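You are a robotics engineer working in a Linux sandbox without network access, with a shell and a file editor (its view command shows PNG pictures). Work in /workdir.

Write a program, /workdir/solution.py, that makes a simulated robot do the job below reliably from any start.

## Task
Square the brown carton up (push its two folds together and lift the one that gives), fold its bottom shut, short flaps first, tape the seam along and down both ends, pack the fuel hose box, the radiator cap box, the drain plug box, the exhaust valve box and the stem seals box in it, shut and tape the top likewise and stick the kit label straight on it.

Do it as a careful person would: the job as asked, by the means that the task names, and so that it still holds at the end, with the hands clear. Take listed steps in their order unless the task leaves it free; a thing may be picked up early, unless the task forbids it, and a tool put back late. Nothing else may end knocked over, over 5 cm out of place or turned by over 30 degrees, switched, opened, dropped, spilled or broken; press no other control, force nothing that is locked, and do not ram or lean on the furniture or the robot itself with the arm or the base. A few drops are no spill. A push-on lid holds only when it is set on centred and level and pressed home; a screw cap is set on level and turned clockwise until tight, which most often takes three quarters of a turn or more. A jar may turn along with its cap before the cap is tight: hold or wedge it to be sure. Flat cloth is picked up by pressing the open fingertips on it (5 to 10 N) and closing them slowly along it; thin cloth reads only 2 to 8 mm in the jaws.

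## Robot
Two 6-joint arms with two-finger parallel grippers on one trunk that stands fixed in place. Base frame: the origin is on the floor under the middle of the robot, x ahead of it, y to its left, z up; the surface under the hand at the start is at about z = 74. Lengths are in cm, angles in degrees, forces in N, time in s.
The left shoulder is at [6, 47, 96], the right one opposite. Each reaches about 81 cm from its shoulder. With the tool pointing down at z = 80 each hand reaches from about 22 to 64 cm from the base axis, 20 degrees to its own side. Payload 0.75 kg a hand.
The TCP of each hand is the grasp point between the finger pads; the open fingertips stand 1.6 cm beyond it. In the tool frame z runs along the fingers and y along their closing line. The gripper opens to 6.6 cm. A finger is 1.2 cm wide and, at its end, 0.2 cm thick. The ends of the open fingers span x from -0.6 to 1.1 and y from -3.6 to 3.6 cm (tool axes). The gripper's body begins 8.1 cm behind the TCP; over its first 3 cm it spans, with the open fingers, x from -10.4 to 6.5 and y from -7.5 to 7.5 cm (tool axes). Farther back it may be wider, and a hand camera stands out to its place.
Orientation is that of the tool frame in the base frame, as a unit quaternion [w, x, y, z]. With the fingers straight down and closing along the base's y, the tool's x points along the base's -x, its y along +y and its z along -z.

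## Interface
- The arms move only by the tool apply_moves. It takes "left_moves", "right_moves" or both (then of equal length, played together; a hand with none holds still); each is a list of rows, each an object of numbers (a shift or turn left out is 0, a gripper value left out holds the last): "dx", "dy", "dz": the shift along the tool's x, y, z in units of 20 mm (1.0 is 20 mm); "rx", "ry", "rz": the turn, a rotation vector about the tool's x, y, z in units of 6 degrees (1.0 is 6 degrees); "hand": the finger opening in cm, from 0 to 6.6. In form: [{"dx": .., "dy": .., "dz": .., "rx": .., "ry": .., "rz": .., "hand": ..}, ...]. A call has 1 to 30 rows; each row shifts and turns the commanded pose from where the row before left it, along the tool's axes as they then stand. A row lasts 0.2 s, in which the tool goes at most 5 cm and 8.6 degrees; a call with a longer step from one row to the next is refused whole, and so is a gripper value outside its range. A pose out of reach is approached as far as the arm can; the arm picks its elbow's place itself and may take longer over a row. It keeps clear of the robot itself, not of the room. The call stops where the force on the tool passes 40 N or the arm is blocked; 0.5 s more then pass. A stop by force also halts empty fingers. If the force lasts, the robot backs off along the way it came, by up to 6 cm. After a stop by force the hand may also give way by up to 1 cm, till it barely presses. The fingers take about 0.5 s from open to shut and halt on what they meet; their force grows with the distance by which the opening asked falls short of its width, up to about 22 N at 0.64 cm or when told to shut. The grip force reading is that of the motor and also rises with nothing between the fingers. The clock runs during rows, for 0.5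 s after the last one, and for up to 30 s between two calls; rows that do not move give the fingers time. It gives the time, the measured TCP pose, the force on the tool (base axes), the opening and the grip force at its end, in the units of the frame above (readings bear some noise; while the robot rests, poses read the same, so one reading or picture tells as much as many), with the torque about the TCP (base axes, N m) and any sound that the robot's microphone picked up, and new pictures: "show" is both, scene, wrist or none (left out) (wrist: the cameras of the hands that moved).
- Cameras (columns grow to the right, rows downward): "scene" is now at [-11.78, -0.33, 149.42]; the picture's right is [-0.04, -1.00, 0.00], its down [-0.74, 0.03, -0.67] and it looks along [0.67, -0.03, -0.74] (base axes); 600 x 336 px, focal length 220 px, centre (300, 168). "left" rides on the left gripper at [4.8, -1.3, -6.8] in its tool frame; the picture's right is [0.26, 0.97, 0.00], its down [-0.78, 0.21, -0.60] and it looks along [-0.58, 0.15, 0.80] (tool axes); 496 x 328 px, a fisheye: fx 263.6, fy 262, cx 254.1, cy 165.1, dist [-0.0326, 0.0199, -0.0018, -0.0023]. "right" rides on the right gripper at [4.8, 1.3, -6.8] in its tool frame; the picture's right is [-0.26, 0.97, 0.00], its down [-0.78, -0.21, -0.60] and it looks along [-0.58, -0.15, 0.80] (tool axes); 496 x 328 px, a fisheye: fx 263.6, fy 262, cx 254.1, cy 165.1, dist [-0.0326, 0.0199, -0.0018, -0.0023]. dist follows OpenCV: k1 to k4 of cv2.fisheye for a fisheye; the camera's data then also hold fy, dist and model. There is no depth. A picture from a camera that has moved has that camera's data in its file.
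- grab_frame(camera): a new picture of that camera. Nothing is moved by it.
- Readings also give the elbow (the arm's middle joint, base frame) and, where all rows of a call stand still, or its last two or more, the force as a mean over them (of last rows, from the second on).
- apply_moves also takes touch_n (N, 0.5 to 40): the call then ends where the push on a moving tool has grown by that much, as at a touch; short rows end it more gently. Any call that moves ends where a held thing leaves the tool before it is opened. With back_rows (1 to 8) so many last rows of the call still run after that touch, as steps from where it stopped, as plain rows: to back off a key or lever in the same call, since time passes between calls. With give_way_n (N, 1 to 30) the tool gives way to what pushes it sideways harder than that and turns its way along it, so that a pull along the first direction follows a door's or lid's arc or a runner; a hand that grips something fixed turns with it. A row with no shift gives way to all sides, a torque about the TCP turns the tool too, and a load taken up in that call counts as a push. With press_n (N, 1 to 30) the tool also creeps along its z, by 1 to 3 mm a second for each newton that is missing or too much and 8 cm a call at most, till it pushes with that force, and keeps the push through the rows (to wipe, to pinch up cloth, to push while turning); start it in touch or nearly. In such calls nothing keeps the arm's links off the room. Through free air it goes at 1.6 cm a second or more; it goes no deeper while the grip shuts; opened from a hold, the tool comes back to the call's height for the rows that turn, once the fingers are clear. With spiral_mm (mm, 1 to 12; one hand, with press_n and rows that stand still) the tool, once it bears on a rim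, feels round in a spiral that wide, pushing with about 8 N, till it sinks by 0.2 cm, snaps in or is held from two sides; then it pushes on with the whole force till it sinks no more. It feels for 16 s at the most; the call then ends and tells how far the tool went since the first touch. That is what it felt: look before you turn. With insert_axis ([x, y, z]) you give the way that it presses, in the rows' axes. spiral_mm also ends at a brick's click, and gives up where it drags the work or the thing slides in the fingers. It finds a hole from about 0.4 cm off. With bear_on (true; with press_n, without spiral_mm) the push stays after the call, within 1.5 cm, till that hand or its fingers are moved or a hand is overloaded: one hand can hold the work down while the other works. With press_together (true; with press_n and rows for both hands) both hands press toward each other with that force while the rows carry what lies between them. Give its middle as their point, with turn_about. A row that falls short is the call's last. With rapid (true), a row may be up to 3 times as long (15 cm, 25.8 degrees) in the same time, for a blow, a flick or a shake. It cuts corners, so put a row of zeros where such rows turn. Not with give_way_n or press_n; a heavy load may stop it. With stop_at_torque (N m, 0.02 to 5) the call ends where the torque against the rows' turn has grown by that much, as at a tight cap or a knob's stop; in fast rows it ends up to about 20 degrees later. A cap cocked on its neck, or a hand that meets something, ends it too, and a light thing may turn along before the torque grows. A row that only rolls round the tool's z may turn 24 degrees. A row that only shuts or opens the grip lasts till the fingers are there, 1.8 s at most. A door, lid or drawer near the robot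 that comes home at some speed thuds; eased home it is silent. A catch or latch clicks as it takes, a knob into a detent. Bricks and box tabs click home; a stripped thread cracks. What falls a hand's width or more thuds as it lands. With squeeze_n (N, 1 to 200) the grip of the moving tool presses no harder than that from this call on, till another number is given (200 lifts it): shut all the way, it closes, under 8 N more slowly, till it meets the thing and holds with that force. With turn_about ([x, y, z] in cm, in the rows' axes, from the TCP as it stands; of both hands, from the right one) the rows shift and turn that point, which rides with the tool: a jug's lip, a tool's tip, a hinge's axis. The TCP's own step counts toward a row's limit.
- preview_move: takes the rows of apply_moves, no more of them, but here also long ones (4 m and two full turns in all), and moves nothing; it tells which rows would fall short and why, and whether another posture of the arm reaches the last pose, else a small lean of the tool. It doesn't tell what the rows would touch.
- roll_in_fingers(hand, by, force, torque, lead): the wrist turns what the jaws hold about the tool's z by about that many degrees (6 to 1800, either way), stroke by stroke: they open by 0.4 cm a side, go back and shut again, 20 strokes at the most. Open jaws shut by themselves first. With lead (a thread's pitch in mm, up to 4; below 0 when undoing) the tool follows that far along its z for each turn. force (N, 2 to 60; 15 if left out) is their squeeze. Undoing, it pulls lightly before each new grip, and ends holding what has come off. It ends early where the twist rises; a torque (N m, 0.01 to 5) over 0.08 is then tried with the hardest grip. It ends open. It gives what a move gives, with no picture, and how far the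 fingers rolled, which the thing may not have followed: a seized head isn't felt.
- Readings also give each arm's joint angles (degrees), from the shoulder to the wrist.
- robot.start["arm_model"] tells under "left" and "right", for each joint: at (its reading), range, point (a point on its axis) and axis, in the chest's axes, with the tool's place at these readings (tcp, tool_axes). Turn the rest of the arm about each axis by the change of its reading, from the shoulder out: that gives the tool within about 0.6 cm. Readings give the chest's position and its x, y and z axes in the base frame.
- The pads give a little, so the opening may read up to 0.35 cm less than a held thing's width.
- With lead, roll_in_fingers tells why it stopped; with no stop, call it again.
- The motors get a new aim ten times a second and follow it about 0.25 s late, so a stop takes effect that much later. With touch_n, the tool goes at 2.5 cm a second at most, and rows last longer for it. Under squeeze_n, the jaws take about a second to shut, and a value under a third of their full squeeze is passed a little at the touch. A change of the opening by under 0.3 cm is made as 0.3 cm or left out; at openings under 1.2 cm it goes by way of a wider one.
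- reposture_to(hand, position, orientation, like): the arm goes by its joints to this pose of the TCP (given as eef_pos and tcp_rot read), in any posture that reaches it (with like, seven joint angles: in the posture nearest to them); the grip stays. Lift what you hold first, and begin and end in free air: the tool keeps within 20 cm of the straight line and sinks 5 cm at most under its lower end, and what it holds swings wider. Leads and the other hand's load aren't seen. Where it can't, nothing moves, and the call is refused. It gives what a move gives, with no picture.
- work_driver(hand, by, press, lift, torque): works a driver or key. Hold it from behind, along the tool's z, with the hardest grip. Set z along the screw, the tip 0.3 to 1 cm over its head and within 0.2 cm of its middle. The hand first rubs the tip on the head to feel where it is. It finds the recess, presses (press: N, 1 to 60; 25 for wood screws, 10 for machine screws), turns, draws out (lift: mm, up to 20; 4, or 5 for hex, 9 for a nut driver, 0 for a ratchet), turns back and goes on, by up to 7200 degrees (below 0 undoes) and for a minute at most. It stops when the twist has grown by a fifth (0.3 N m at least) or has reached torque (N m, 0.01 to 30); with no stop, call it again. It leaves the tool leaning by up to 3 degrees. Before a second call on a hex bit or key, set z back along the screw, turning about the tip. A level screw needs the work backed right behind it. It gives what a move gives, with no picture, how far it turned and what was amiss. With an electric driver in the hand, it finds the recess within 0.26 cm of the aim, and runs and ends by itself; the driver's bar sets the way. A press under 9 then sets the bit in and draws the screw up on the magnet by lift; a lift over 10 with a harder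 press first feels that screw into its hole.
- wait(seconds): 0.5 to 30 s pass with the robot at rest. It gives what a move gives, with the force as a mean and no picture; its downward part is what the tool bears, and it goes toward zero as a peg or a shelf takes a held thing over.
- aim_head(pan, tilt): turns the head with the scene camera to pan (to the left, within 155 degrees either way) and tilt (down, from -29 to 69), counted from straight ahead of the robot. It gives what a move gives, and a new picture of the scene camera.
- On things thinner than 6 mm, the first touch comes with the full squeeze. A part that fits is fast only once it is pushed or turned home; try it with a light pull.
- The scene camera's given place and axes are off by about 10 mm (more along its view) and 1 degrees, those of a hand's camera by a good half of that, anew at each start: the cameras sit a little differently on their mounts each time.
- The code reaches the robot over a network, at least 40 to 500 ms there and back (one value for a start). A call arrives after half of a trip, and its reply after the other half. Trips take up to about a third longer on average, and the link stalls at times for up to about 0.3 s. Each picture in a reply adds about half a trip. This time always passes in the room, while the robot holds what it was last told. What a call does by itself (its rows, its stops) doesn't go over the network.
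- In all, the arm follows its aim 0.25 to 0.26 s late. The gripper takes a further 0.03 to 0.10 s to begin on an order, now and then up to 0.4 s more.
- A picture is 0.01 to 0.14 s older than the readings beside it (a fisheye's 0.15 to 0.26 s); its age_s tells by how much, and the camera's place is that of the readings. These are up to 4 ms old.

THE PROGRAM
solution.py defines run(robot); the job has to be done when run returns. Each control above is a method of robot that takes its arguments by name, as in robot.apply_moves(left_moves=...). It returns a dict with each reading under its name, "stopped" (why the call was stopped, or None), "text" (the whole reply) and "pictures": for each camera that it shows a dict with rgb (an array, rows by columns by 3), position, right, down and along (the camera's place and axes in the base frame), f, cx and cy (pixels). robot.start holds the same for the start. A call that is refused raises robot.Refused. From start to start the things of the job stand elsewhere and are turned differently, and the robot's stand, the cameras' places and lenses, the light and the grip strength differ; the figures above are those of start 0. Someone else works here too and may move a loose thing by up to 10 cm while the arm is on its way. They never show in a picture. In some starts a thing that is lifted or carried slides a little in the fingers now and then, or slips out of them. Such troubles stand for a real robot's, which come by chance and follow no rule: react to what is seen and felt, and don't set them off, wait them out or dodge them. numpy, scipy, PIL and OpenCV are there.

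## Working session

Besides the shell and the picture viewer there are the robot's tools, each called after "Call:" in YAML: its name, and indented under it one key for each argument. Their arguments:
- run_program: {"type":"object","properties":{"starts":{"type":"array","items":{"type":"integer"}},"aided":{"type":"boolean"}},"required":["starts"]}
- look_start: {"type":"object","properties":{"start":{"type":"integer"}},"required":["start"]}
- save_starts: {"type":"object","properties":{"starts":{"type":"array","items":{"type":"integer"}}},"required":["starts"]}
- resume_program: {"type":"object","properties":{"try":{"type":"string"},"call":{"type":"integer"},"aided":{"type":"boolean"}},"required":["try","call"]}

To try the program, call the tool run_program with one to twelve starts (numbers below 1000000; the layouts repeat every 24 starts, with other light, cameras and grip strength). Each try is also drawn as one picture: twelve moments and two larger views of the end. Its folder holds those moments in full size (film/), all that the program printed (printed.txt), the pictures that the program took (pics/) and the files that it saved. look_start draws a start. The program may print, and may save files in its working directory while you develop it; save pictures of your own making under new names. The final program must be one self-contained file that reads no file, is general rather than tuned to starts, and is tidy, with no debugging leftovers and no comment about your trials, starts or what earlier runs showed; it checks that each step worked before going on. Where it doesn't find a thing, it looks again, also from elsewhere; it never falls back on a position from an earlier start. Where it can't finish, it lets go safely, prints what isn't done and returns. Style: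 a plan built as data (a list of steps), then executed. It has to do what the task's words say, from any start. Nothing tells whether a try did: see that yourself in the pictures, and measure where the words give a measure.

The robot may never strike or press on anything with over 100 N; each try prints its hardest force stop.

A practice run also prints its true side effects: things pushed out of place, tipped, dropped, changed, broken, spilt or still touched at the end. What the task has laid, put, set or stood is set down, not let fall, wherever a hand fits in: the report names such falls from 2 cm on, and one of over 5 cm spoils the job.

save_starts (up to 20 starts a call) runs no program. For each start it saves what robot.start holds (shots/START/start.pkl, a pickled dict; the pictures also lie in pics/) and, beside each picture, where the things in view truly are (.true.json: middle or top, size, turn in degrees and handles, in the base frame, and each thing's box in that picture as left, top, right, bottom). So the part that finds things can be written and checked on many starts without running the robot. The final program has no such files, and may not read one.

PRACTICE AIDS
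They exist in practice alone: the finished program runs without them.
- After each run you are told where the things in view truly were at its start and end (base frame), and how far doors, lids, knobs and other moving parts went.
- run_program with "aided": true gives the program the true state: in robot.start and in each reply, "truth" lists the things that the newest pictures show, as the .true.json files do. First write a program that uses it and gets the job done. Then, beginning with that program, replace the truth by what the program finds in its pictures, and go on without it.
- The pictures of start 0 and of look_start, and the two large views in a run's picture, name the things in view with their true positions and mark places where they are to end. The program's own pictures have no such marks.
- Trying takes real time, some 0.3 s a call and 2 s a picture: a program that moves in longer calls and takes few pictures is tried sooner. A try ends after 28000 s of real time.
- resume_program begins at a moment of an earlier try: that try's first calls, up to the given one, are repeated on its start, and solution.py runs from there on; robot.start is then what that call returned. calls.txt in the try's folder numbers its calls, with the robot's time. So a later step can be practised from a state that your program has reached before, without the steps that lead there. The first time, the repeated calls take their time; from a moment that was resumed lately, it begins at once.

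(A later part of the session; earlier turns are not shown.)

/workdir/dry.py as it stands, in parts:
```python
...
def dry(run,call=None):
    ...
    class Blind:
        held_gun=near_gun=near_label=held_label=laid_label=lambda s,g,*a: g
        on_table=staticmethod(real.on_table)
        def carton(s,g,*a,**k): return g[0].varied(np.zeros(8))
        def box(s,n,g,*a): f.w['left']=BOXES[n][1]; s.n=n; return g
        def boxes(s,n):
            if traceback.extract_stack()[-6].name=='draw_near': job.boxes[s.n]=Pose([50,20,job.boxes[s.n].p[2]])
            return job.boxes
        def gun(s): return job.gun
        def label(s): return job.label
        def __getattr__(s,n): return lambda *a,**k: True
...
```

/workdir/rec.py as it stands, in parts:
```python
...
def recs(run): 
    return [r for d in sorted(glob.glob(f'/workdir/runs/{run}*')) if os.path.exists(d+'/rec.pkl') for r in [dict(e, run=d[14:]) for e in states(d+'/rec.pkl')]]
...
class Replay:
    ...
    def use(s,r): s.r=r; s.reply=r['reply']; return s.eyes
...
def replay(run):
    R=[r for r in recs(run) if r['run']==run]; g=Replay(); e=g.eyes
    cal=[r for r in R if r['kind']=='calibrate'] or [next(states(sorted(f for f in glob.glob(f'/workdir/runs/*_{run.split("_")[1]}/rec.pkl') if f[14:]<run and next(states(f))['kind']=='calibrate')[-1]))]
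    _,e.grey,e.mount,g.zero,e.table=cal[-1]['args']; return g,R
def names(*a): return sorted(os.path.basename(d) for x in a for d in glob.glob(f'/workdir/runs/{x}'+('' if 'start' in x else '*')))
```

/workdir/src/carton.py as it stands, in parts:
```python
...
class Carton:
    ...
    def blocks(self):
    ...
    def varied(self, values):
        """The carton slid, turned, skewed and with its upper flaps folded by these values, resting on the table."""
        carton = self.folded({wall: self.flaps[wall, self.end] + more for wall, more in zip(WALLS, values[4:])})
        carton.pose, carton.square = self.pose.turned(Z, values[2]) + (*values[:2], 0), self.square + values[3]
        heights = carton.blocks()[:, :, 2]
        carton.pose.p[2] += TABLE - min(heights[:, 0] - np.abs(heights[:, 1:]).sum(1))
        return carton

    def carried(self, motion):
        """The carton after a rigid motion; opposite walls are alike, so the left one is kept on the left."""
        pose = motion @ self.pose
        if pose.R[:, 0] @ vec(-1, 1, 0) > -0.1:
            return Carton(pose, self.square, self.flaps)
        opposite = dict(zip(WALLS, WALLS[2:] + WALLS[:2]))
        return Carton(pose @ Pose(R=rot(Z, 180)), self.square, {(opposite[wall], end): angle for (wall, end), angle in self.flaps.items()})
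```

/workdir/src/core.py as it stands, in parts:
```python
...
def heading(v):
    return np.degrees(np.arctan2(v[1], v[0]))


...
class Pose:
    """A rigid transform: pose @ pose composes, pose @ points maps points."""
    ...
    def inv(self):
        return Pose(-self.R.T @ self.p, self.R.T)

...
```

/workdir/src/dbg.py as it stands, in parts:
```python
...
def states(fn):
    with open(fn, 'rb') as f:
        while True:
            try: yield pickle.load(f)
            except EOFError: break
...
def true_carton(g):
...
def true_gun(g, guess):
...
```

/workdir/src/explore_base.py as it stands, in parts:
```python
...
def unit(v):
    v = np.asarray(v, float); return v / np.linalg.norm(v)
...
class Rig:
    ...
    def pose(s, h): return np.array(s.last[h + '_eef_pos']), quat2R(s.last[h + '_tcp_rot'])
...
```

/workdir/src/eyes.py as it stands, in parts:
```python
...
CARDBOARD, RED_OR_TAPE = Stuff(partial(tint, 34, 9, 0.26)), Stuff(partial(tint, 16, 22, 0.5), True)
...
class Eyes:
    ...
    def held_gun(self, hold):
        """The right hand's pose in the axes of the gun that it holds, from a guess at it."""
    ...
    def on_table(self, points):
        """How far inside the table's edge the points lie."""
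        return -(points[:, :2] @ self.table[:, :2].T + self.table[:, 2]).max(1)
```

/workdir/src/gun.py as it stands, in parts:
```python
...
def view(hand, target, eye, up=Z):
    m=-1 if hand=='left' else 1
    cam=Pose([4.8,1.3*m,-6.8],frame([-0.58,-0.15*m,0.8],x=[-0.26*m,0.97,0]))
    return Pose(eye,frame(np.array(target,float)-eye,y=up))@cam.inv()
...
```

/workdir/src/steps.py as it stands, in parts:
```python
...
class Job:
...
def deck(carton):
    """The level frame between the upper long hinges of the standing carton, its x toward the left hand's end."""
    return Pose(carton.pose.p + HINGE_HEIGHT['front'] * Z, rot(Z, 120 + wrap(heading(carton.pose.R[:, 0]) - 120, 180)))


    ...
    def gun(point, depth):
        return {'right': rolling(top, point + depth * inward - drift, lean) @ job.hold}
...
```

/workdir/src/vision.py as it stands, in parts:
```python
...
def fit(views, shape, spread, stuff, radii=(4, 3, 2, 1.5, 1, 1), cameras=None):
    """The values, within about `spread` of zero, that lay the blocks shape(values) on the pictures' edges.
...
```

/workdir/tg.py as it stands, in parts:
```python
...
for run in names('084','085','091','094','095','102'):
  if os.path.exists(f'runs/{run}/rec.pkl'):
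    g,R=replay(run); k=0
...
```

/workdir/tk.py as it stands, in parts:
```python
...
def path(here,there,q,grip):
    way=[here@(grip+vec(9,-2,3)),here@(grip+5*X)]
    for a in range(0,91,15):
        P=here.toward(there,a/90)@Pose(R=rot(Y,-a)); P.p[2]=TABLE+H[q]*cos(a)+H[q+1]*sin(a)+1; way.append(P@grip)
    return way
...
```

```bash
cd /workdir && cat src/vision.py src/carton.py
```

```text
# ---------------------------------------------------------------- fitting blocks to pictures

def ramp(value, low, high):
    return np.clip((value - low) / (high - low), 0, 1)


def tint(hue, width, strength, rgb):
    """How well, from 0 to 1, colours match a hue (red 0, green 120, blue 240) of at least this strength."""
    r, g, b = np.moveaxis(rgb, -1, 0)
    chroma = (r - (g + b) / 2 + 0.866j * (g - b)) / (rgb.max(-1) + 0.1)
    off = np.abs(wrap(np.angle(chroma, deg=True) - hue))
    return ramp(np.abs(chroma), strength / 2, strength) * ramp(off, width + 6, width)


def whiteness(level, rgb):
    return 5 * np.log(np.maximum(rgb.min(-1) / level, 1))


def darkness(rgb):
    return ramp(rgb.max(-1), 0.62, 0.45) * ramp(rgb.min(-1) + 0.05, 0.65 * rgb.max(-1), 0.8 * rgb.max(-1) + 0.01)


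# `edged` stuff has dark parts beside it; for other stuff a dark neighbour is the robot, in front of it.
Stuff = namedtuple('Stuff', 'like edged', defaults=[False])


class View:
    """A picture, its colours scaled so that the grey table reads 1, and its camera (axes: right, down, along)."""

    def __init__(self, picture, pose, grey=1):
        self.pose, self.dist = pose, picture.get('dist')
        self.focal = vec(picture['f'], picture.get('fy', picture['f']))
        self.centre = vec(picture['cx'], picture['cy']) - 0.5
        self.rgb = (picture['rgb'] / grey).astype(np.float32)

    def pixels(self, points):
        """Where points, given in the camera's axes, show."""
        off = np.hypot(points[..., 0], points[..., 1]) + 1e-9
        angle = np.minimum(np.arctan2(off, points[..., 2]), 1.4)
        radius = np.tan(angle) if self.dist is None else angle * np.polyval([*self.dist[::-1], 1], angle**2)
        return self.centre + self.focal * points[..., :2] * (radius / off)[..., None]

    def colours(self, pixels, image=None):
        image = self.rgb if image is None else image.astype(np.float32)
        rows = pixels.reshape(-1, *pixels.shape[-2:]).astype(np.float32)
        return cv2.remap(image, rows, None, cv2.INTER_LINEAR).reshape(pixels.shape[:-1] + image.shape[2:])

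    def at(self, points, image=None):
        return self.colours(self.pixels(self.pose.inv() @ points), image)


def block(size, pose=Pose()):
    """A list of one block: its middle and its three half edges."""
    return np.vstack([pose.p, (pose.R * size).T / 2])[None]


def drum(radius, height, pose):
    """A cylinder, made of blocks."""
    return np.vstack([block((2 * radius, radius * 0.39, height), pose @ Pose(R=rot(Z, turn))) for turn in np.arange(0, 180, 22.5)])


def placed(pose, blocks):
    return blocks @ pose.R.T + np.outer((1, 0, 0, 0), pose.p)


def depths(blocks, rays):
    """Per block and ray from the origin: how many ray lengths away they meet."""
    inverse = np.linalg.inv(blocks[:, 1:])
    slope = rays @ inverse + 1e-12
    middle, half = blocks[:, :1] @ inverse / slope, 1 / np.abs(slope)
    enter, leave = (middle - half).max(-1), (middle + half).min(-1)
    return np.where((0 < enter) & (enter < leave), enter, np.inf)


class Outline:
    """Points along the edges of blocks that stand out in a view; `inner` ones have another block behind them."""

    def __init__(self, view, blocks):
        blocks = placed(view.pose.inv(), blocks)
        pixel = np.linalg.norm(blocks[:, 0], axis=1).mean() / view.focal[0]
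        eyes = -(blocks[:, :1] @ np.linalg.inv(blocks[:, 1:]))[:, 0]
        rows = []
        for n, axis, a, b in product(range(len(blocks)), range(3), (-1, 1), (-1, 1)):
            if (a * eyes[n, axis - 2] > 1) != (b * eyes[n, axis - 1] > 1):
                count = min(30, int(np.linalg.norm(blocks[n, axis + 1]) / pixel / 1.2))
                rows += [(n, axis + 1, 1, *([(2 * i + 1) / count - 1, a, b] * 2)[3 - axis:6 - axis]) for i in range(count)]
        (self.owner, axis), self.mix = np.array(rows)[:, :2].T.astype(int), np.array(rows)[:, 2:]
        points = self.points(blocks)
        reach = np.linalg.norm(points, axis=1)
        out = unit(np.cross(blocks[self.owner, axis], points))
        out *= (-np.sign(np.sum(out * blocks[self.owner, 0], axis=1)) * reach / view.focal[0])[:, None]
        behind, faces = (depths(blocks, points + 2.5 * out) - 1) * reach, unit(blocks[:, 3])
        flush = (np.abs(np.sum(faces[self.owner] * faces[behind.argmin(0)], axis=1)) > 0.9) & (behind.min(0) < 3)
        pixels = view.pixels(points)
        shown = (((depths(blocks, points).min(0) - 1) * reach > -0.6) & (behind.min(0) > -3) & ~flush
                 & (np.abs(pixels - view.centre) < view.centre).all(1))
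        self.view, self.inner = view, np.isfinite(behind.min(0))[shown]
        self.owner, self.mix, self.out, self.pixels = self.owner[shown], self.mix[shown], out[shown], pixels[shown]
        self.normal = unit(view.pixels(points[shown] + self.out) - self.pixels)

    def points(self, blocks):
        return np.einsum('nk,nkj->nj', self.mix, blocks[self.owner])

    def shifts(self, blocks, camera):
        """By how many pixels the points move outward when the blocks and the camera's pose become these."""
        return np.sum((self.view.pixels(camera.inv() @ self.points(blocks)) - self.pixels) * self.normal, axis=1)

    def edges(self, stuff, radius):
        """Per point: how far out the picture has an edge of this stuff, and how clear it is."""
        steps = np.arange(-2 * radius - 3, 2 * radius + 3.1, 0.5)
        rgb = cv2.blur(self.view.colours(self.pixels[:, None] + steps[:, None] * self.normal[:, None]), (3, 1))
        like, hidden = stuff.like(rgb), darkness(rgb) * (not stuff.edged)
        slope = np.linalg.norm(rgb[:, 2:] - rgb[:, :-2], axis=-1)
        before, peak, after = slope[:, 2:-4], slope[:, 3:-3], slope[:, 4:-2]
        contrast = ramp(peak / (np.linalg.norm(rgb[:, 4:-4], axis=-1) + 0.2), 0.02, 0.12)
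        clear = np.where(self.inner[:, None], 0.6 * like[:, :-8] * like[:, 8:], np.clip(like[:, :-8] - like[:, 8:], 0, 1))
        clear *= contrast * (1 - hidden[:, 8:]) * (peak > before) * (peak >= after)
        offset = steps[4:-4] + np.clip((after - before) / (8 * peak - 4 * (before + after) + 1e-9), -0.25, 0.25)
        pick = np.arange(len(clear)), (clear * np.exp(-(offset / radius)**2 / 2)).argmax(1)
        return offset[pick], clear[pick]

    def support(self, stuff):
        """The length, in pixels, that lies on an edge, less that which plainly doesn't."""
        offset, clear = self.edges(stuff, 1.5)
        inside, beside = self.view.colours(self.pixels + np.multiply.outer((-2, 2), self.normal))
        plain = (1 - darkness(inside)) * (1 - darkness(beside))
        wrong = 1 - stuff.like(inside) + np.abs(stuff.like(beside) - self.inner)
        crowd = np.exp(-np.sum((self.pixels[:, None] - self.pixels)**2, axis=-1) / 12).sum(1)
        return np.sum((clear * np.exp(-offset**2 / 4) - plain * (0.25 + 0.5 * wrong)) * 6 / crowd)


def fit(views, shape, spread, stuff, radii=(4, 3, 2, 1.5, 1, 1), cameras=None):
    """The values, within about `spread` of zero, that lay the blocks shape(values) on the pictures' edges.

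    Also returns the share of the outline that then lies on an edge. With cameras(values) the views move too.
    """
    spread = np.asarray(spread, float)
    values, poses = np.zeros(len(spread)), [view.pose for view in views]
    cameras = cameras or (lambda values: poses)
    for radius in radii:
        for view, pose in zip(views, cameras(values)):
            view.pose = pose
        outlines = {n: outline for n, view in enumerate(views) for outline in [Outline(view, shape(values))] if len(outline.pixels)}
        if not outlines:
            return values, 0
        offset, clear = np.hstack([outline.edges(stuff, radius) for outline in outlines.values()])
        trials = [(shape(values + step), cameras(values + step)) for step in np.diag(spread / 100)]
        slopes = 100 * np.array([np.hstack([outline.shifts(blocks, moved[n]) for n, outline in outlines.items()])
                                 for blocks, moved in trials])
        step = np.zeros(len(spread))
        for tolerance in radius * vec(3, 2, 1.3, 1, 1):
            weighted = slopes * clear / (1 + ((offset - step @ slopes) / tolerance)**2)**2 / (6 * radius**2)
            step = np.linalg.solve(weighted @ slopes.T + np.eye(len(spread)), weighted @ offset - values / spread)
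        values += step * spread
    return values, np.mean(clear * np.exp(-((offset - step @ slopes) / radius)**2 / 2))


def nudge(values):
    return Pose(values[:3], turn_matrix(values[3:6]))


def best(options):
    """Of (thing, score) pairs, the one with the highest score."""
    return max(options, key=lambda option: option[1])


def locate(view, blocks, stuff, spots, turns):
    """Of these spots and turns about the vertical, the pose in which the blocks best cover the stuff, and how well."""
    like = np.minimum(stuff.like(view.rgb), 1)
    options = [(Pose(), -1)]
    for turn in turns if len(spots) else ():
        turned = placed(Pose(R=rot(Z, turn)), blocks)
        outline = Outline(view, placed(Pose(spots.mean(0)), turned))
        points, out = outline.points(turned)[~outline.inner], outline.out[~outline.inner] @ view.pose.R.T
        scores = sum(view.at(spots[:, None] + points - gap * out, like) - view.at(spots[:, None] + points + gap * out, like)
                     for gap in (1, 3)).mean(1) / 2
        options.append((Pose(spots[scores.argmax()], rot(Z, turn)), scores.max()))
    return best(options)


def grid(xs, ys, z, step):
    return np.array([(x, y, z) for x in np.arange(*xs, step) for y in np.arange(*ys, step)])


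def slid(values):
    return Pose([*values[:2], 0], rot(Z, values[2]))


def find(views, blocks, stuff, guess, spread, radii=(2, 1.5, 1, 1)):
    """The pose of a rigid thing near a guess, and the share of its outline that shows."""
    values, match = fit(views, lambda values: placed(guess @ nudge(values), blocks), spread, stuff, radii)
    return guess @ nudge(values), match


# ---------------------------------------------------------------- the carton

LENGTH, WIDTH, CARD, FLAP = 24.0, 17.0, 0.35, 8.6
WALLS = ('front', 'right', 'back', 'left')
PAIRS = {'long': ('front', 'back'), 'short': ('left', 'right')}
DECK = 5.08
HINGE_HEIGHT = {'front': DECK, 'back': DECK, 'right': 4.7, 'left': 4.7}
ENDS = {'bottom': -1, 'top': 1}


class Carton:
    """Own axes: x toward the left wall, y from front to back, z from bottom to top; origin in the middle."""

    def __init__(self, pose, square=90.0, flaps=None):
        self.pose, self.square = pose, square
        self.flaps = {(wall, end): 0.0 for wall in WALLS for end in ENDS} | (flaps or {})

    def wall(self, name):
        """Own-axes middle, direction along, outward normal and length of a wall."""
        side = vec(-cos(self.square), sin(self.square), 0)
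        middle, along, length = {'front': (-side * WIDTH / 2, X, LENGTH), 'back': (side * WIDTH / 2, -X, LENGTH),
                                 'left': (X * LENGTH / 2, side, WIDTH), 'right': (-X * LENGTH / 2, -side, WIDTH)}[name]
        out = vec(along[1], -along[0], 0)
        return middle + out * CARD / 2, along, out, length

    def flap(self, name, end):
        """Own-axes middle of the hinge, direction along it, direction to the free edge and length of a flap."""
        middle, along, out, length = self.wall(name)
        angle = self.flaps[name, end]
        return middle + Z * ENDS[end] * HINGE_HEIGHT[name], along, Z * ENDS[end] * cos(angle) - out * sin(angle), length - 0.45

    def blocks(self):
        panels = []
        for name in WALLS:
            middle, along, out, length = self.wall(name)
            panels.append([middle, along * (length + 0.2) / 2, Z * HINGE_HEIGHT[name], out * CARD / 2])
            for end in ENDS:
                hinge, _, way, breadth = self.flap(name, end)
                face = out * way[2] - Z * (way @ out)
                panels.append([hinge + way * FLAP / 2, along * breadth / 2, way * FLAP / 2, face * CARD / 2])
        return placed(self.pose, np.array(panels))

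    @property
    def end(self):
        """The end that is up."""
        return 'top' if self.pose.R[2, 2] > 0 else 'bottom'

    @property
    def stands(self):
        return bool(abs(self.pose.R[2, 2]) > 0.7)

    def upper(self, kind):
        return [self.flaps[wall, self.end] for wall in PAIRS[kind]]

    def long_wall(self, hand):
        """The long wall on this hand's side."""
        return 'front' if (hand == 'left') == (self.end == 'top') else 'back'

    def folded(self, angles):
        return Carton(self.pose, self.square, self.flaps | {(wall, self.end): angle for wall, angle in angles.items()})

    def varied(self, values):
        """The carton slid, turned, skewed and with its upper flaps folded by these values, resting on the table."""
        carton = self.folded({wall: self.flaps[wall, self.end] + more for wall, more in zip(WALLS, values[4:])})
        carton.pose, carton.square = self.pose.turned(Z, values[2]) + (*values[:2], 0), self.square + values[3]
        heights = carton.blocks()[:, :, 2]
        carton.pose.p[2] += TABLE - min(heights[:, 0] - np.abs(heights[:, 1:]).sum(1))
        return carton

    def carried(self, motion):
        """The carton after a rigid motion; opposite walls are alike, so the left one is kept on the left."""
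        pose = motion @ self.pose
        if pose.R[:, 0] @ vec(-1, 1, 0) > -0.1:
            return Carton(pose, self.square, self.flaps)
        opposite = dict(zip(WALLS, WALLS[2:] + WALLS[:2]))
        return Carton(pose @ Pose(R=rot(Z, 180)), self.square, {(opposite[wall], end): angle for (wall, end), angle in self.flaps.items()})
```

```bash
cd /workdir && cat rec.py t.py | head -80; ls -la runs/*/rec.pkl | awk '{print $5/1e6, $9}' | tr '\n' ';'; grep -n "" runs/108_start5/calls.txt | sed -n '1,4p;300,312p' | cut -c1-150
```

```text
from t import *
picklable()
def recs(run): 
    return [r for d in sorted(glob.glob(f'/workdir/runs/{run}*')) if os.path.exists(d+'/rec.pkl') for r in [dict(e, run=d[14:]) for e in states(d+'/rec.pkl')]]
def sheet(ims, cols, fn='/workdir/v/a.png'):
    h,w=ims[0].shape[:2]; W=np.zeros((h*((len(ims)+cols-1)//cols), w*cols,3),np.uint8)
    for i,im in enumerate(ims): W[i//cols*h:(i//cols+1)*h, i%cols*w:(i%cols+1)*w]=im if im.ndim==3 else im[...,None]
    cv2.imwrite(fn,W[:,:,::-1])
def given(p): return Pose(p['position'], frame(p['along'], x=p['right']))
def draw(view, blocks, stuff=None, s=2, im=None, col=(0,255,255)):
    if im is None: im=cv2.resize(np.clip(view.rgb*150,0,255).astype(np.uint8),None,fx=s,fy=s,interpolation=cv2.INTER_CUBIC)
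    o=Outline(view, blocks); ok=np.ones(len(o.pixels),bool)
    if stuff and len(ok): off,cl=o.edges(stuff,1); ok=(abs(off)<1.2)&(cl>0.2)
    for p,k in zip(o.pixels,ok):
        u,v=((p+.5)*s).astype(int)
        if 0<=u<im.shape[1]-1 and 0<=v<im.shape[0]-1: im[v:v+2,u:u+2]=col if k else (255,0,0)
    return im
class Replay:
    """Eyes on recorded pictures."""
    def __init__(s): s.robot=s; s.zero={h:np.zeros(6) for h in HANDS}; s.eyes=RealEyes(s)
    def use(s,r): s.r=r; s.reply=r['reply']; return s.eyes
    def grab_frame(s,camera): return {'pictures':s.r['pics']}
    correction,joints,pose,opening=Rig.correction,Rig.joints,Rig.pose,Rig.opening
def old_replay(run):
    R=[r for r in recs(run) if r['run']==run]; g=Replay(); e=g.eyes
    fn=f'v/cal_{run}.pkl'
    if not os.path.exists(fn):
        sid={'081_start6':'082_start6','081_start2':'082_start2'}.get(run); p=[r for r in R if r['kind']=='survey'][0]; c=true_carton(p['truth'])
        if sid:
            Q=[r for r in recs(sid) if r['run']==sid]; p=Q[0]['pics']['scene']
            e.calibrate([('scene',None,View(p,given(p)))]+[(h,np.delete(r['reply'][h+'_joint angles'],2),View(r['pics'][h],given(r['pics'][h]))) for r in Q[1::3] for h in [r['arg'][0]]])
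        else:
            v=g.use(p).view(); rgb=v.at(grid((30,60),(-35,50),TABLE,2)); e.grey['scene']=np.median(rgb[np.ptp(rgb,axis=1)<.17*rgb.max(1)],0); v=e.view(); P=v.pose
            e.mount['scene']=nudge(fit([v],lambda x:c.blocks(),[1,1,1.5,1,1,1],CARDBOARD,(8,5,3,2,1,1),lambda x:[P@nudge(x)])[0]); e.grey['left']=e.grey['right']=vec(135,135,135)
        pickle.dump((e.grey,e.mount,g.zero),open(fn,'wb'))
    e.grey,e.mount,g.zero=pickle.load(open(fn,'rb')); return g,R
def crop(im,uv,w,h):
    u,v=np.clip(np.array(uv,int)-(w//2,h//2),0,(im.shape[1]-w,im.shape[0]-h)); return im[v:v+h,u:u+w]
def replay(run):
    R=[r for r in recs(run) if r['run']==run]; g=Replay(); e=g.eyes
    cal=[r for r in R if r['kind']=='calibrate'] or [next(states(sorted(f for f in glob.glob(f'/workdir/runs/*_{run.split("_")[1]}/rec.pkl') if f[14:]<run and next(states(f))['kind']=='calibrate')[-1]))]
    _,e.grey,e.mount,g.zero,e.table=cal[-1]['args']; return g,R
def names(*a): return sorted(os.path.basename(d) for x in a for d in glob.glob(f'/workdir/runs/{x}'+('' if 'start' in x else '*')))
import sys,glob,pickle
ns={'__name__':'sol'}; exec(compile(open('/workdir/solution.py').read(),'solution.py','exec'),ns); globals().update({k:v for k,v in ns.items() if k[0]!='_'})
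7.84115 runs/081_start0/rec.pkl;20.2061 runs/081_start1/rec.pkl;15.0814 runs/081_start2/rec.pkl;9.29593 runs/083_start0/rec.pkl;9.29564 runs/083_start1/rec.pkl;9.29449 runs/083_start2/rec.pkl;9.29615 runs/083_start3/rec.pkl;17.4942 runs/084_start1/rec.pkl;18.6005 runs/084_start2/rec.pkl;17.4966 runs/084_start3/rec.pkl;16.5281 runs/085_start0/rec.pkl;1.58915 runs/086_start2/rec.pkl;3.29856 runs/090_start1/rec.pkl;12.1186 runs/091_start4/rec.pkl;3.29855 runs/092_start1/rec.pkl;3.2984 runs/093_start1/rec.pkl;21.155 runs/095_start1/rec.pkl;14.553 runs/096_start2/rec.pkl;14.0586 runs/097_start2/rec.pkl;8.07162 runs/098_start1/rec.pkl;4.76771 runs/099_start1/rec.pkl;20.5618 runs/100_start1/rec.pkl;17.7697 runs/101_start1/rec.pkl;12.3451 runs/102_start1/rec.pkl;4.89331 runs/103_start1/rec.pkl;3.78793 runs/104_start1/rec.pkl;7.58029 runs/105_start2/rec.pkl;10.8786 runs/106_start2/rec.pkl;33.3901 runs/108_start7/rec.pkl;1:1 1.2 s aim_head
2:2 2.6 s reposture_to
3:3 4.4 s reposture_to
4:4 6.7 s apply_moves
300:300 537.0 s grab_frame
301:301 537.4 s grab_frame
302:302 537.7 s grab_frame
303:303 540.0 s apply_moves
304:304 541.1 s apply_moves
305:305 542.4 s apply_moves
306:306 543.7 s apply_moves
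307:307 543.9 s grab_frame
308:308 544.2 s grab_frame
309:309 544.6 s grab_frame
310:310 550.8 s apply_moves
311:311 557.5 s apply_moves
312:312 561.1 s apply_moves
```

```bash
cd /workdir && python3 - <<'E'
from PIL import Image
ims=[Image.open(f'runs/108_start{s}/film.png') for s in (4,3)]
print(ims[0].size)
E
ls runs/108_start4; sed 's/  */ /g; s/\[ /[/g' runs/108_start4/printed.txt | awk '/3 push_long/,0' | cut -c1-200 | head -24
```

```text
(1280, 1000)
calls.txt
film.png
printed.txt
solution.py
state3.pkl
@192 t381 3 push_long_flaps
 T: p [36.1 -5.6 87.6] yaw 148 tilt 180 sq 88 B[f90 r93 b90 l98] T[f8] 
@200 t398 3 hold_seam
 EYE near_gun None 0.08
@211 t436 3 take_gun
 gun at [-13.7 0.7 -7.3] eye [0.9 0.3 1.1] hold [3.6 17.2 2.6] -56 0.34
 gun at [-13.8 5.6 -5.6] eye [1.4 0.4 1.5] hold [3.4 17.2 2.9] -77 0.38
 !! stop at call 243 row 3 (right hand): the arm was blocked; the commanded pose is n
 cmd [59.7 -14.5 106.3] [59.3 -14.2 106.3] [58.8 -13.9 106.3] [58.3 -13.7 106.2] was [60.44, -14.63, 98.65] is [60.0, -14.71, 96.57] [-7.8, -2.0, -5.2] 1.4
TROUBLE tape_seam:1314 stroke:1284 _pressed:1787 press:298 a move was stopped: stopped in row 3 (right hand): the arm was blocked; the commanded pose is now the measured
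 !! stop at call 248 row 13 (right hand): the arm was blocked; the commanded pose is 
TROUBLE withdraw:1575 a move was stopped: stopped in row 13 (right hand): the arm was blocked; the commanded pose is now the measure
 !! stop at call 253 row 13 (right hand): the arm was blocked; the commanded pose is 
 cmd [62.2 -17.8 111.6] [60.4 -18.4 114.1] [59.4 -18.8 114.4] [58.4 -19.2 114.7] [57.4 -19.7 115. ] was [60.69, -16.83, 99.69] is [60.98, -18.59, 102.84] [-6.2, -1.1, -5.9] 3.4
TROUBLE withdraw:1575 a move was stopped: stopped in row 13 (right hand): the arm was blocked; the commanded pose is now the measure
@255 t488 withdrawn
 T: p [37.2 -5.8 87.6] yaw 148 tilt 180 sq 88 B[f84 r93 b84 l96] T[] EYE [0.5 -0.1 0.1 0.6 0.3 1.8 0. 26.8 0. ] 85.18
@258 t488 3 turn_for_taping
@258 t488 3 fold_short_flaps
 push_long_flaps:1537 l e [-0.2 0.2 0. ] F [-7 6 -2] w3.0 r e [0.1 -0.2 0.6] F [5 2 0] w3.0 heard: thud 
 push_long_flaps:1540 l e [1. 0.1 2.7] F [4 8 18] w3.0 r e [0.7 0.1 2.9] F [-2 -7 20] w3.0 
 T: p [38.7 -13.6 87.6] yaw 111 tilt 180 sq 88 B[f78 r92 b56 l96] T[] 
@264 t502 3 push_long_flaps
 lean ('left', 32) hold_seam:1558
```

```bash
cd /workdir && cat > th.py <<'E'
from rec import *
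import sys
for run in names(*sys.argv[1:]):
    if not os.path.exists(f'runs/{run}/rec.pkl'): continue
    try: g,R=replay(run)
    except Exception as x: print(run,'no cal',x); continue
    print(run,[r['kind'][:4] for r in R].count('held'))
E
python3 th.py 09 10 2>&1 | tail -20
```

```text
090_start1 3
091_start4 0
092_start1 3
093_start1 3
095_start1 5
096_start2 2
097_start2 4
098_start1 0
099_start1 0
100_start1 0
101_start1 0
102_start1 5
103_start1 0
104_start1 0
105_start2 5
106_start2 8
108_start7 0
```

```bash
cd /workdir && cat > th.py <<'E'
from rec import *
import sys,time
rng=np.random.default_rng(0); ims=[]
for run in names(*sys.argv[1:]):
    if not os.path.exists(f'runs/{run}/rec.pkl'): continue
    g,R=replay(run)
    for r in R:
        if r['kind']!='held_gun': continue
        e=g.use(r); t=true_carton(r['truth']); t=t.carried(Pose()); 
        for k in t.flaps:
            if k[1]==t.end and k not in getattr(true_carton(r['truth']),'seen'): t.flaps[k]=92
        c0=t.varied(np.r_[rng.normal(0,1,2),rng.normal(0,3),np.zeros(5)])
        v=e.view(); x,m=fit([v],lambda x:c0.varied(np.r_[x,np.zeros(5)]).blocks(),[2,2,5],CARDBOARD,(6,4,3,2,1.5,1,1)); c=c0.varied(np.r_[x,np.zeros(5)])
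        D=deck(t).inv()@deck(c)
        G=g.pose('right')@e.held_gun(*r['args']).inv(); P=true_gun(r['truth'] and type('o',(),{'robot':type('o',(),{'truth':r['truth']})}),G)
        a=deck(t).inv()@P.p; b=deck(c).inv()@G.p; ray=unit(deck(c).inv()@v.pose.p-b); k=0 if abs(a[0])>13 else 2
        print(run,'true',a,'carton',D.p[:2],round(heading(D.R[:,0]),1),round(m,2),'raw',b-a,'ray',b+ray*(a-b)[k]/ray[k]-a)
E
python3 th.py 095 096 097 102 105 106 2>&1 | tail -32
```

```text
095_start1 true [-18.3  -2.9   4.3] carton [ 0.4 -0.2] 0.5 0.29 raw [-0.3 -0.1 -0.4] ray [ 0.  -0.1 -0.2]
095_start1 true [-17.3  -3.3  -4.5] carton [ 0.5 -0.2] 0.5 0.28 raw [ 0.   0.4 -0.7] ray [ 0.   0.4 -0.8]
095_start1 true [-11.1   0.6   2.4] carton [ 0.3 -0.2] 0.7 0.32 raw [ 0.2  0.4 -0.3] ray [0.5 0.5 0. ]
095_start1 true [18.6 -0.6  1.8] carton [ 0.3 -0.2] 0.6 0.34 raw [-0.1 -0.  -0.8] ray [ 0.   0.  -0.6]
095_start1 true [-8.2 12.3  8.6] carton [ 0.4 -0.2] 0.6 0.51 raw [-0.3 -0.1 -0.5] ray [ 0.4 -0.1  0. ]
096_start2 true [-18.9   0.6   4.2] carton [-0.4  0.1] 0.4 0.35 raw [ 0.1 -0.  -0.4] ray [ 0.  -0.  -0.5]
096_start2 true [-16.8  -1.3  -3.7] carton [-0.4  0.1] 0.3 0.34 raw [ 0.5  0.  -0.8] ray [ 0.  -0.1 -1.2]
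097_start2 true [-18.9   0.4   4.3] carton [-0.5  0. ] 0.1 0.35 raw [ 0.1 -0.  -0.5] ray [ 0.  -0.  -0.5]
097_start2 true [-16.5  -1.5  -3.6] carton [-0.4  0. ] 0.0 0.33 raw [ 0.4  0.2 -0.7] ray [ 0.   0.1 -1. ]
097_start2 true [-19.1  -0.3   4.5] carton [-0.4  0. ] 0.3 0.36 raw [ 0.1  0.3 -0.5] ray [ 0.   0.2 -0.5]
097_start2 true [-16.8  -1.9  -4. ] carton [-0.3  0. ] 0.4 0.34 raw [ 0.3  0.1 -0.7] ray [ 0.   0.1 -1. ]
102_start1 true [-17.7  -2.5   5.3] carton [-0.5 -0.3] 0.5 0.11 raw [ 0.3 -0.1 -9.3] ray [ 0.  -0.3 -9.7]
102_start1 true [-15.6   0.2  -3.5] carton [-0.  -0.1] 0.6 0.1 raw [ 0.1  0.1 -9.1] ray [ 0.   0.1 -9.3]
102_start1 true [-10.9  -0.3   3.3] carton [-1.4 -0.4] 1.7 0.11 raw [ 1.9  0.5 -8.8] ray [9.3 4.  0. ]
102_start1 true [19.7 -2.5  1.2] carton [-0.6 -0.2] 0.6 0.12 raw [ 0.9 -0.  -9. ] ray [  0.   -1.2 -11.6]
102_start1 true [-12.7  10.1   8.8] carton [1.7 1.3] 6.0 0.13 raw [-0.9  0.1 -9.2] ray [8.1 1.7 0. ]
105_start2 true [-10.1   8.1   5.5] carton [-0.4  0.1] 0.3 0.53 raw [-0.  -0.  -0.4] ray [0.4 0.  0. ]
105_start2 true [-9.6  5.4  5.3] carton [-0.4  0.1] 0.4 0.52 raw [-0.1  0.3 -0.4] ray [0.3 0.4 0. ]
105_start2 true [0.4 5.2 5.1] carton [-0.4  0.1] 0.3 0.47 raw [-0.3 -0.2 -0.4] ray [ 0.1 -0.2  0. ]
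105_start2 true [2.9 5.4 5.3] carton [-0.4  0.1] 0.2 0.46 raw [-0.3  0.2 -0.5] ray [0.1 0.3 0. ]
105_start2 true [-6.9  6.1  6.1] carton [-0.4  0.2] 0.4 0.48 raw [-1.6 -0.3 -1.3] ray [-0.1 -0.1  0. ]
106_start2 true [-10.9   2.8   5.6] carton [-0.3  0.1] 0.3 0.52 raw [-0.   0.  -0.3] ray [0.4 0.1 0. ]
106_start2 true [-9.8 -0.6  5.8] carton [-0.4  0.1] 0.1 0.53 raw [-0.2  0.3 -0.3] ray [0.2 0.4 0. ]
106_start2 true [0.6 0.  5.2] carton [-0.3  0.2] 0.3 0.52 raw [-0.9 -0.2 -0.7] ray [-0.2  0.   0. ]
106_start2 true [ 3.  -0.4  5.1] carton [-0.4  0.1] 0.4 0.5 raw [-0.6 -0.2 -0.6] ray [0. 0. 0.]
106_start2 true [-9.1  0.2  5.9] carton [-0.3  0.1] 0.4 0.53 raw [-0.3  0.1 -0.4] ray [0.2 0.2 0. ]
106_start2 true [-3.4  2.   5.1] carton [-0.3  0.1] 0.1 0.51 raw [-0.3 -0.6 -0.4] ray [ 0.1 -0.6  0. ]
106_start2 true [-4.   2.8  4.9] carton [-0.3  0.1] 0.2 0.5 raw [-0.2 -0.4 -0.3] ray [ 0.1 -0.3  0. ]
106_start2 true [-4.   3.4  5. ] carton [-0.3  0.1] 0.4 0.5 raw [-0.2 -0.2 -0.2] ray [ 0.  -0.2  0. ]
```

```bash
cd /workdir && grep -h "short at call" runs/*/printed.txt | cut -c1-260 | tail -3; python3 - <<'E'
from rec import *
for r in recs('108_start7'):
    if 'reach' in r['reply'].get('text',''): print(r['reply']['text'][:600]); break
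for e in states('runs/108_start7/state3.pkl'):
    j=pickle.loads(e[4]); t=j.rig.reply['text']
    if 'reach' in t: print(t[:500])
print(j.gun.p, j.label.p, j.site.p, j.bench.p)
for run in names('107','108'):
    j=pickle.loads(next(states(f'runs/{run}/state3.pkl'))[4]); print(run,j.gun.p[:2],round(heading(-j.gun.R[:,1])),j.label.p[:2],j.site.p[1].round(),j.bench.p[1].round(), j.eyes.on_table(np.array([[22.,0,0]])))
E
cat ed.py
```

```text
   !! short at call 131 ["hed as far as the arm can: row 5 (row 5: the arm would meet the robot's body; short by 1.0 cm and 0.0 degrees)"]
   !! short at call 147 ["hed as far as the arm can: row 5 (row 5: the arm would meet the robot's body; short by 1.2 cm and 0.0 degrees)"]
   !! short at call 163 ["hed as far as the arm can: row 5 (row 5: the arm would meet the robot's body; short by 0.9 cm and 0.0 degrees)"]
[ 47.9 -26.8  76.9] [ 66.3 -35.   81.5] [44.  4. 74.] [36. -5. 74.]
107_start1 [ 46.7 -35. ] 71 [ 56.1 -43.9] -2.0 -5.0 [-0.]
107_start6 [ 39.8 -35.5] 90 [ 58.3 -50.9] -2.0 -5.0 [-4.]
107_start7 [ 48.  -26.8] 91 [ 66.1 -34.9] 4.0 -5.0 [0.2]
108_start1 [ 46.9 -35.3] 70 [ 56.1 -44. ] -2.0 -5.0 [-0.]
108_start2 [ 40.  -30.7] 91 [ 58.7 -45.6] -1.0 -5.0 [-4.]
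108_start3 [ 37.7 -36.7] 95 [ 49.3 -47.6] -2.0 -5.0 [-1.]
108_start4 [ 46.1 -31.2] 69 [ 54.2 -45.1] -1.0 -5.0 [-1.]
108_start5 [ 34.8 -26. ] 90 [ 53.3 -41.5] 4.0 -5.0 [0.4]
108_start7 [ 47.9 -26.8] 91 [ 66.3 -35. ] 4.0 -5.0 [0.2]
import re,sys
def put(fn, text, before=None):
    """Replaces the top-level defs in `text` by name, or inserts them before `before`."""
    s=open(fn).read()
    for block in re.split(r'\n(?=def |class )', '\n'+text.strip('\n'))[1:]:
        name=re.match(r'(def|class) \w+[(:]',block).group(0); block=block.rstrip('\n')+'\n'
        m=re.search(r'^'+re.escape(name)+r'.*\n(?:(?:[ ].*)?\n)*',s,re.M)
        if m: s=s[:m.start()]+block+('\n\n' if m.end()<len(s) else '')+s[m.end():]
        elif before: i=s.index('\n'+before)+1; s=s[:i]+block+'\n\n'+s[i:]
        else: s=s.rstrip('\n')+'\n\n\n'+block
    open(fn,'w').write(s)
def sub(fn,*pairs):
    s=open(fn).read()
    for a,b in zip(pairs[::2],pairs[1::2]):
        assert s.count(a)>=1,('missing',a); s=s.replace(a,b)
    open(fn,'w').write(s)
S='/workdir/src/steps.py'; C='/workdir/src/core.py'
EY='/workdir/src/eyes.py'; V='/workdir/src/vision.py'; K='/workdir/src/carton.py'; D='/workdir/src/dbg.py'; ET='/workdir/src/eyes_true.py'
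```

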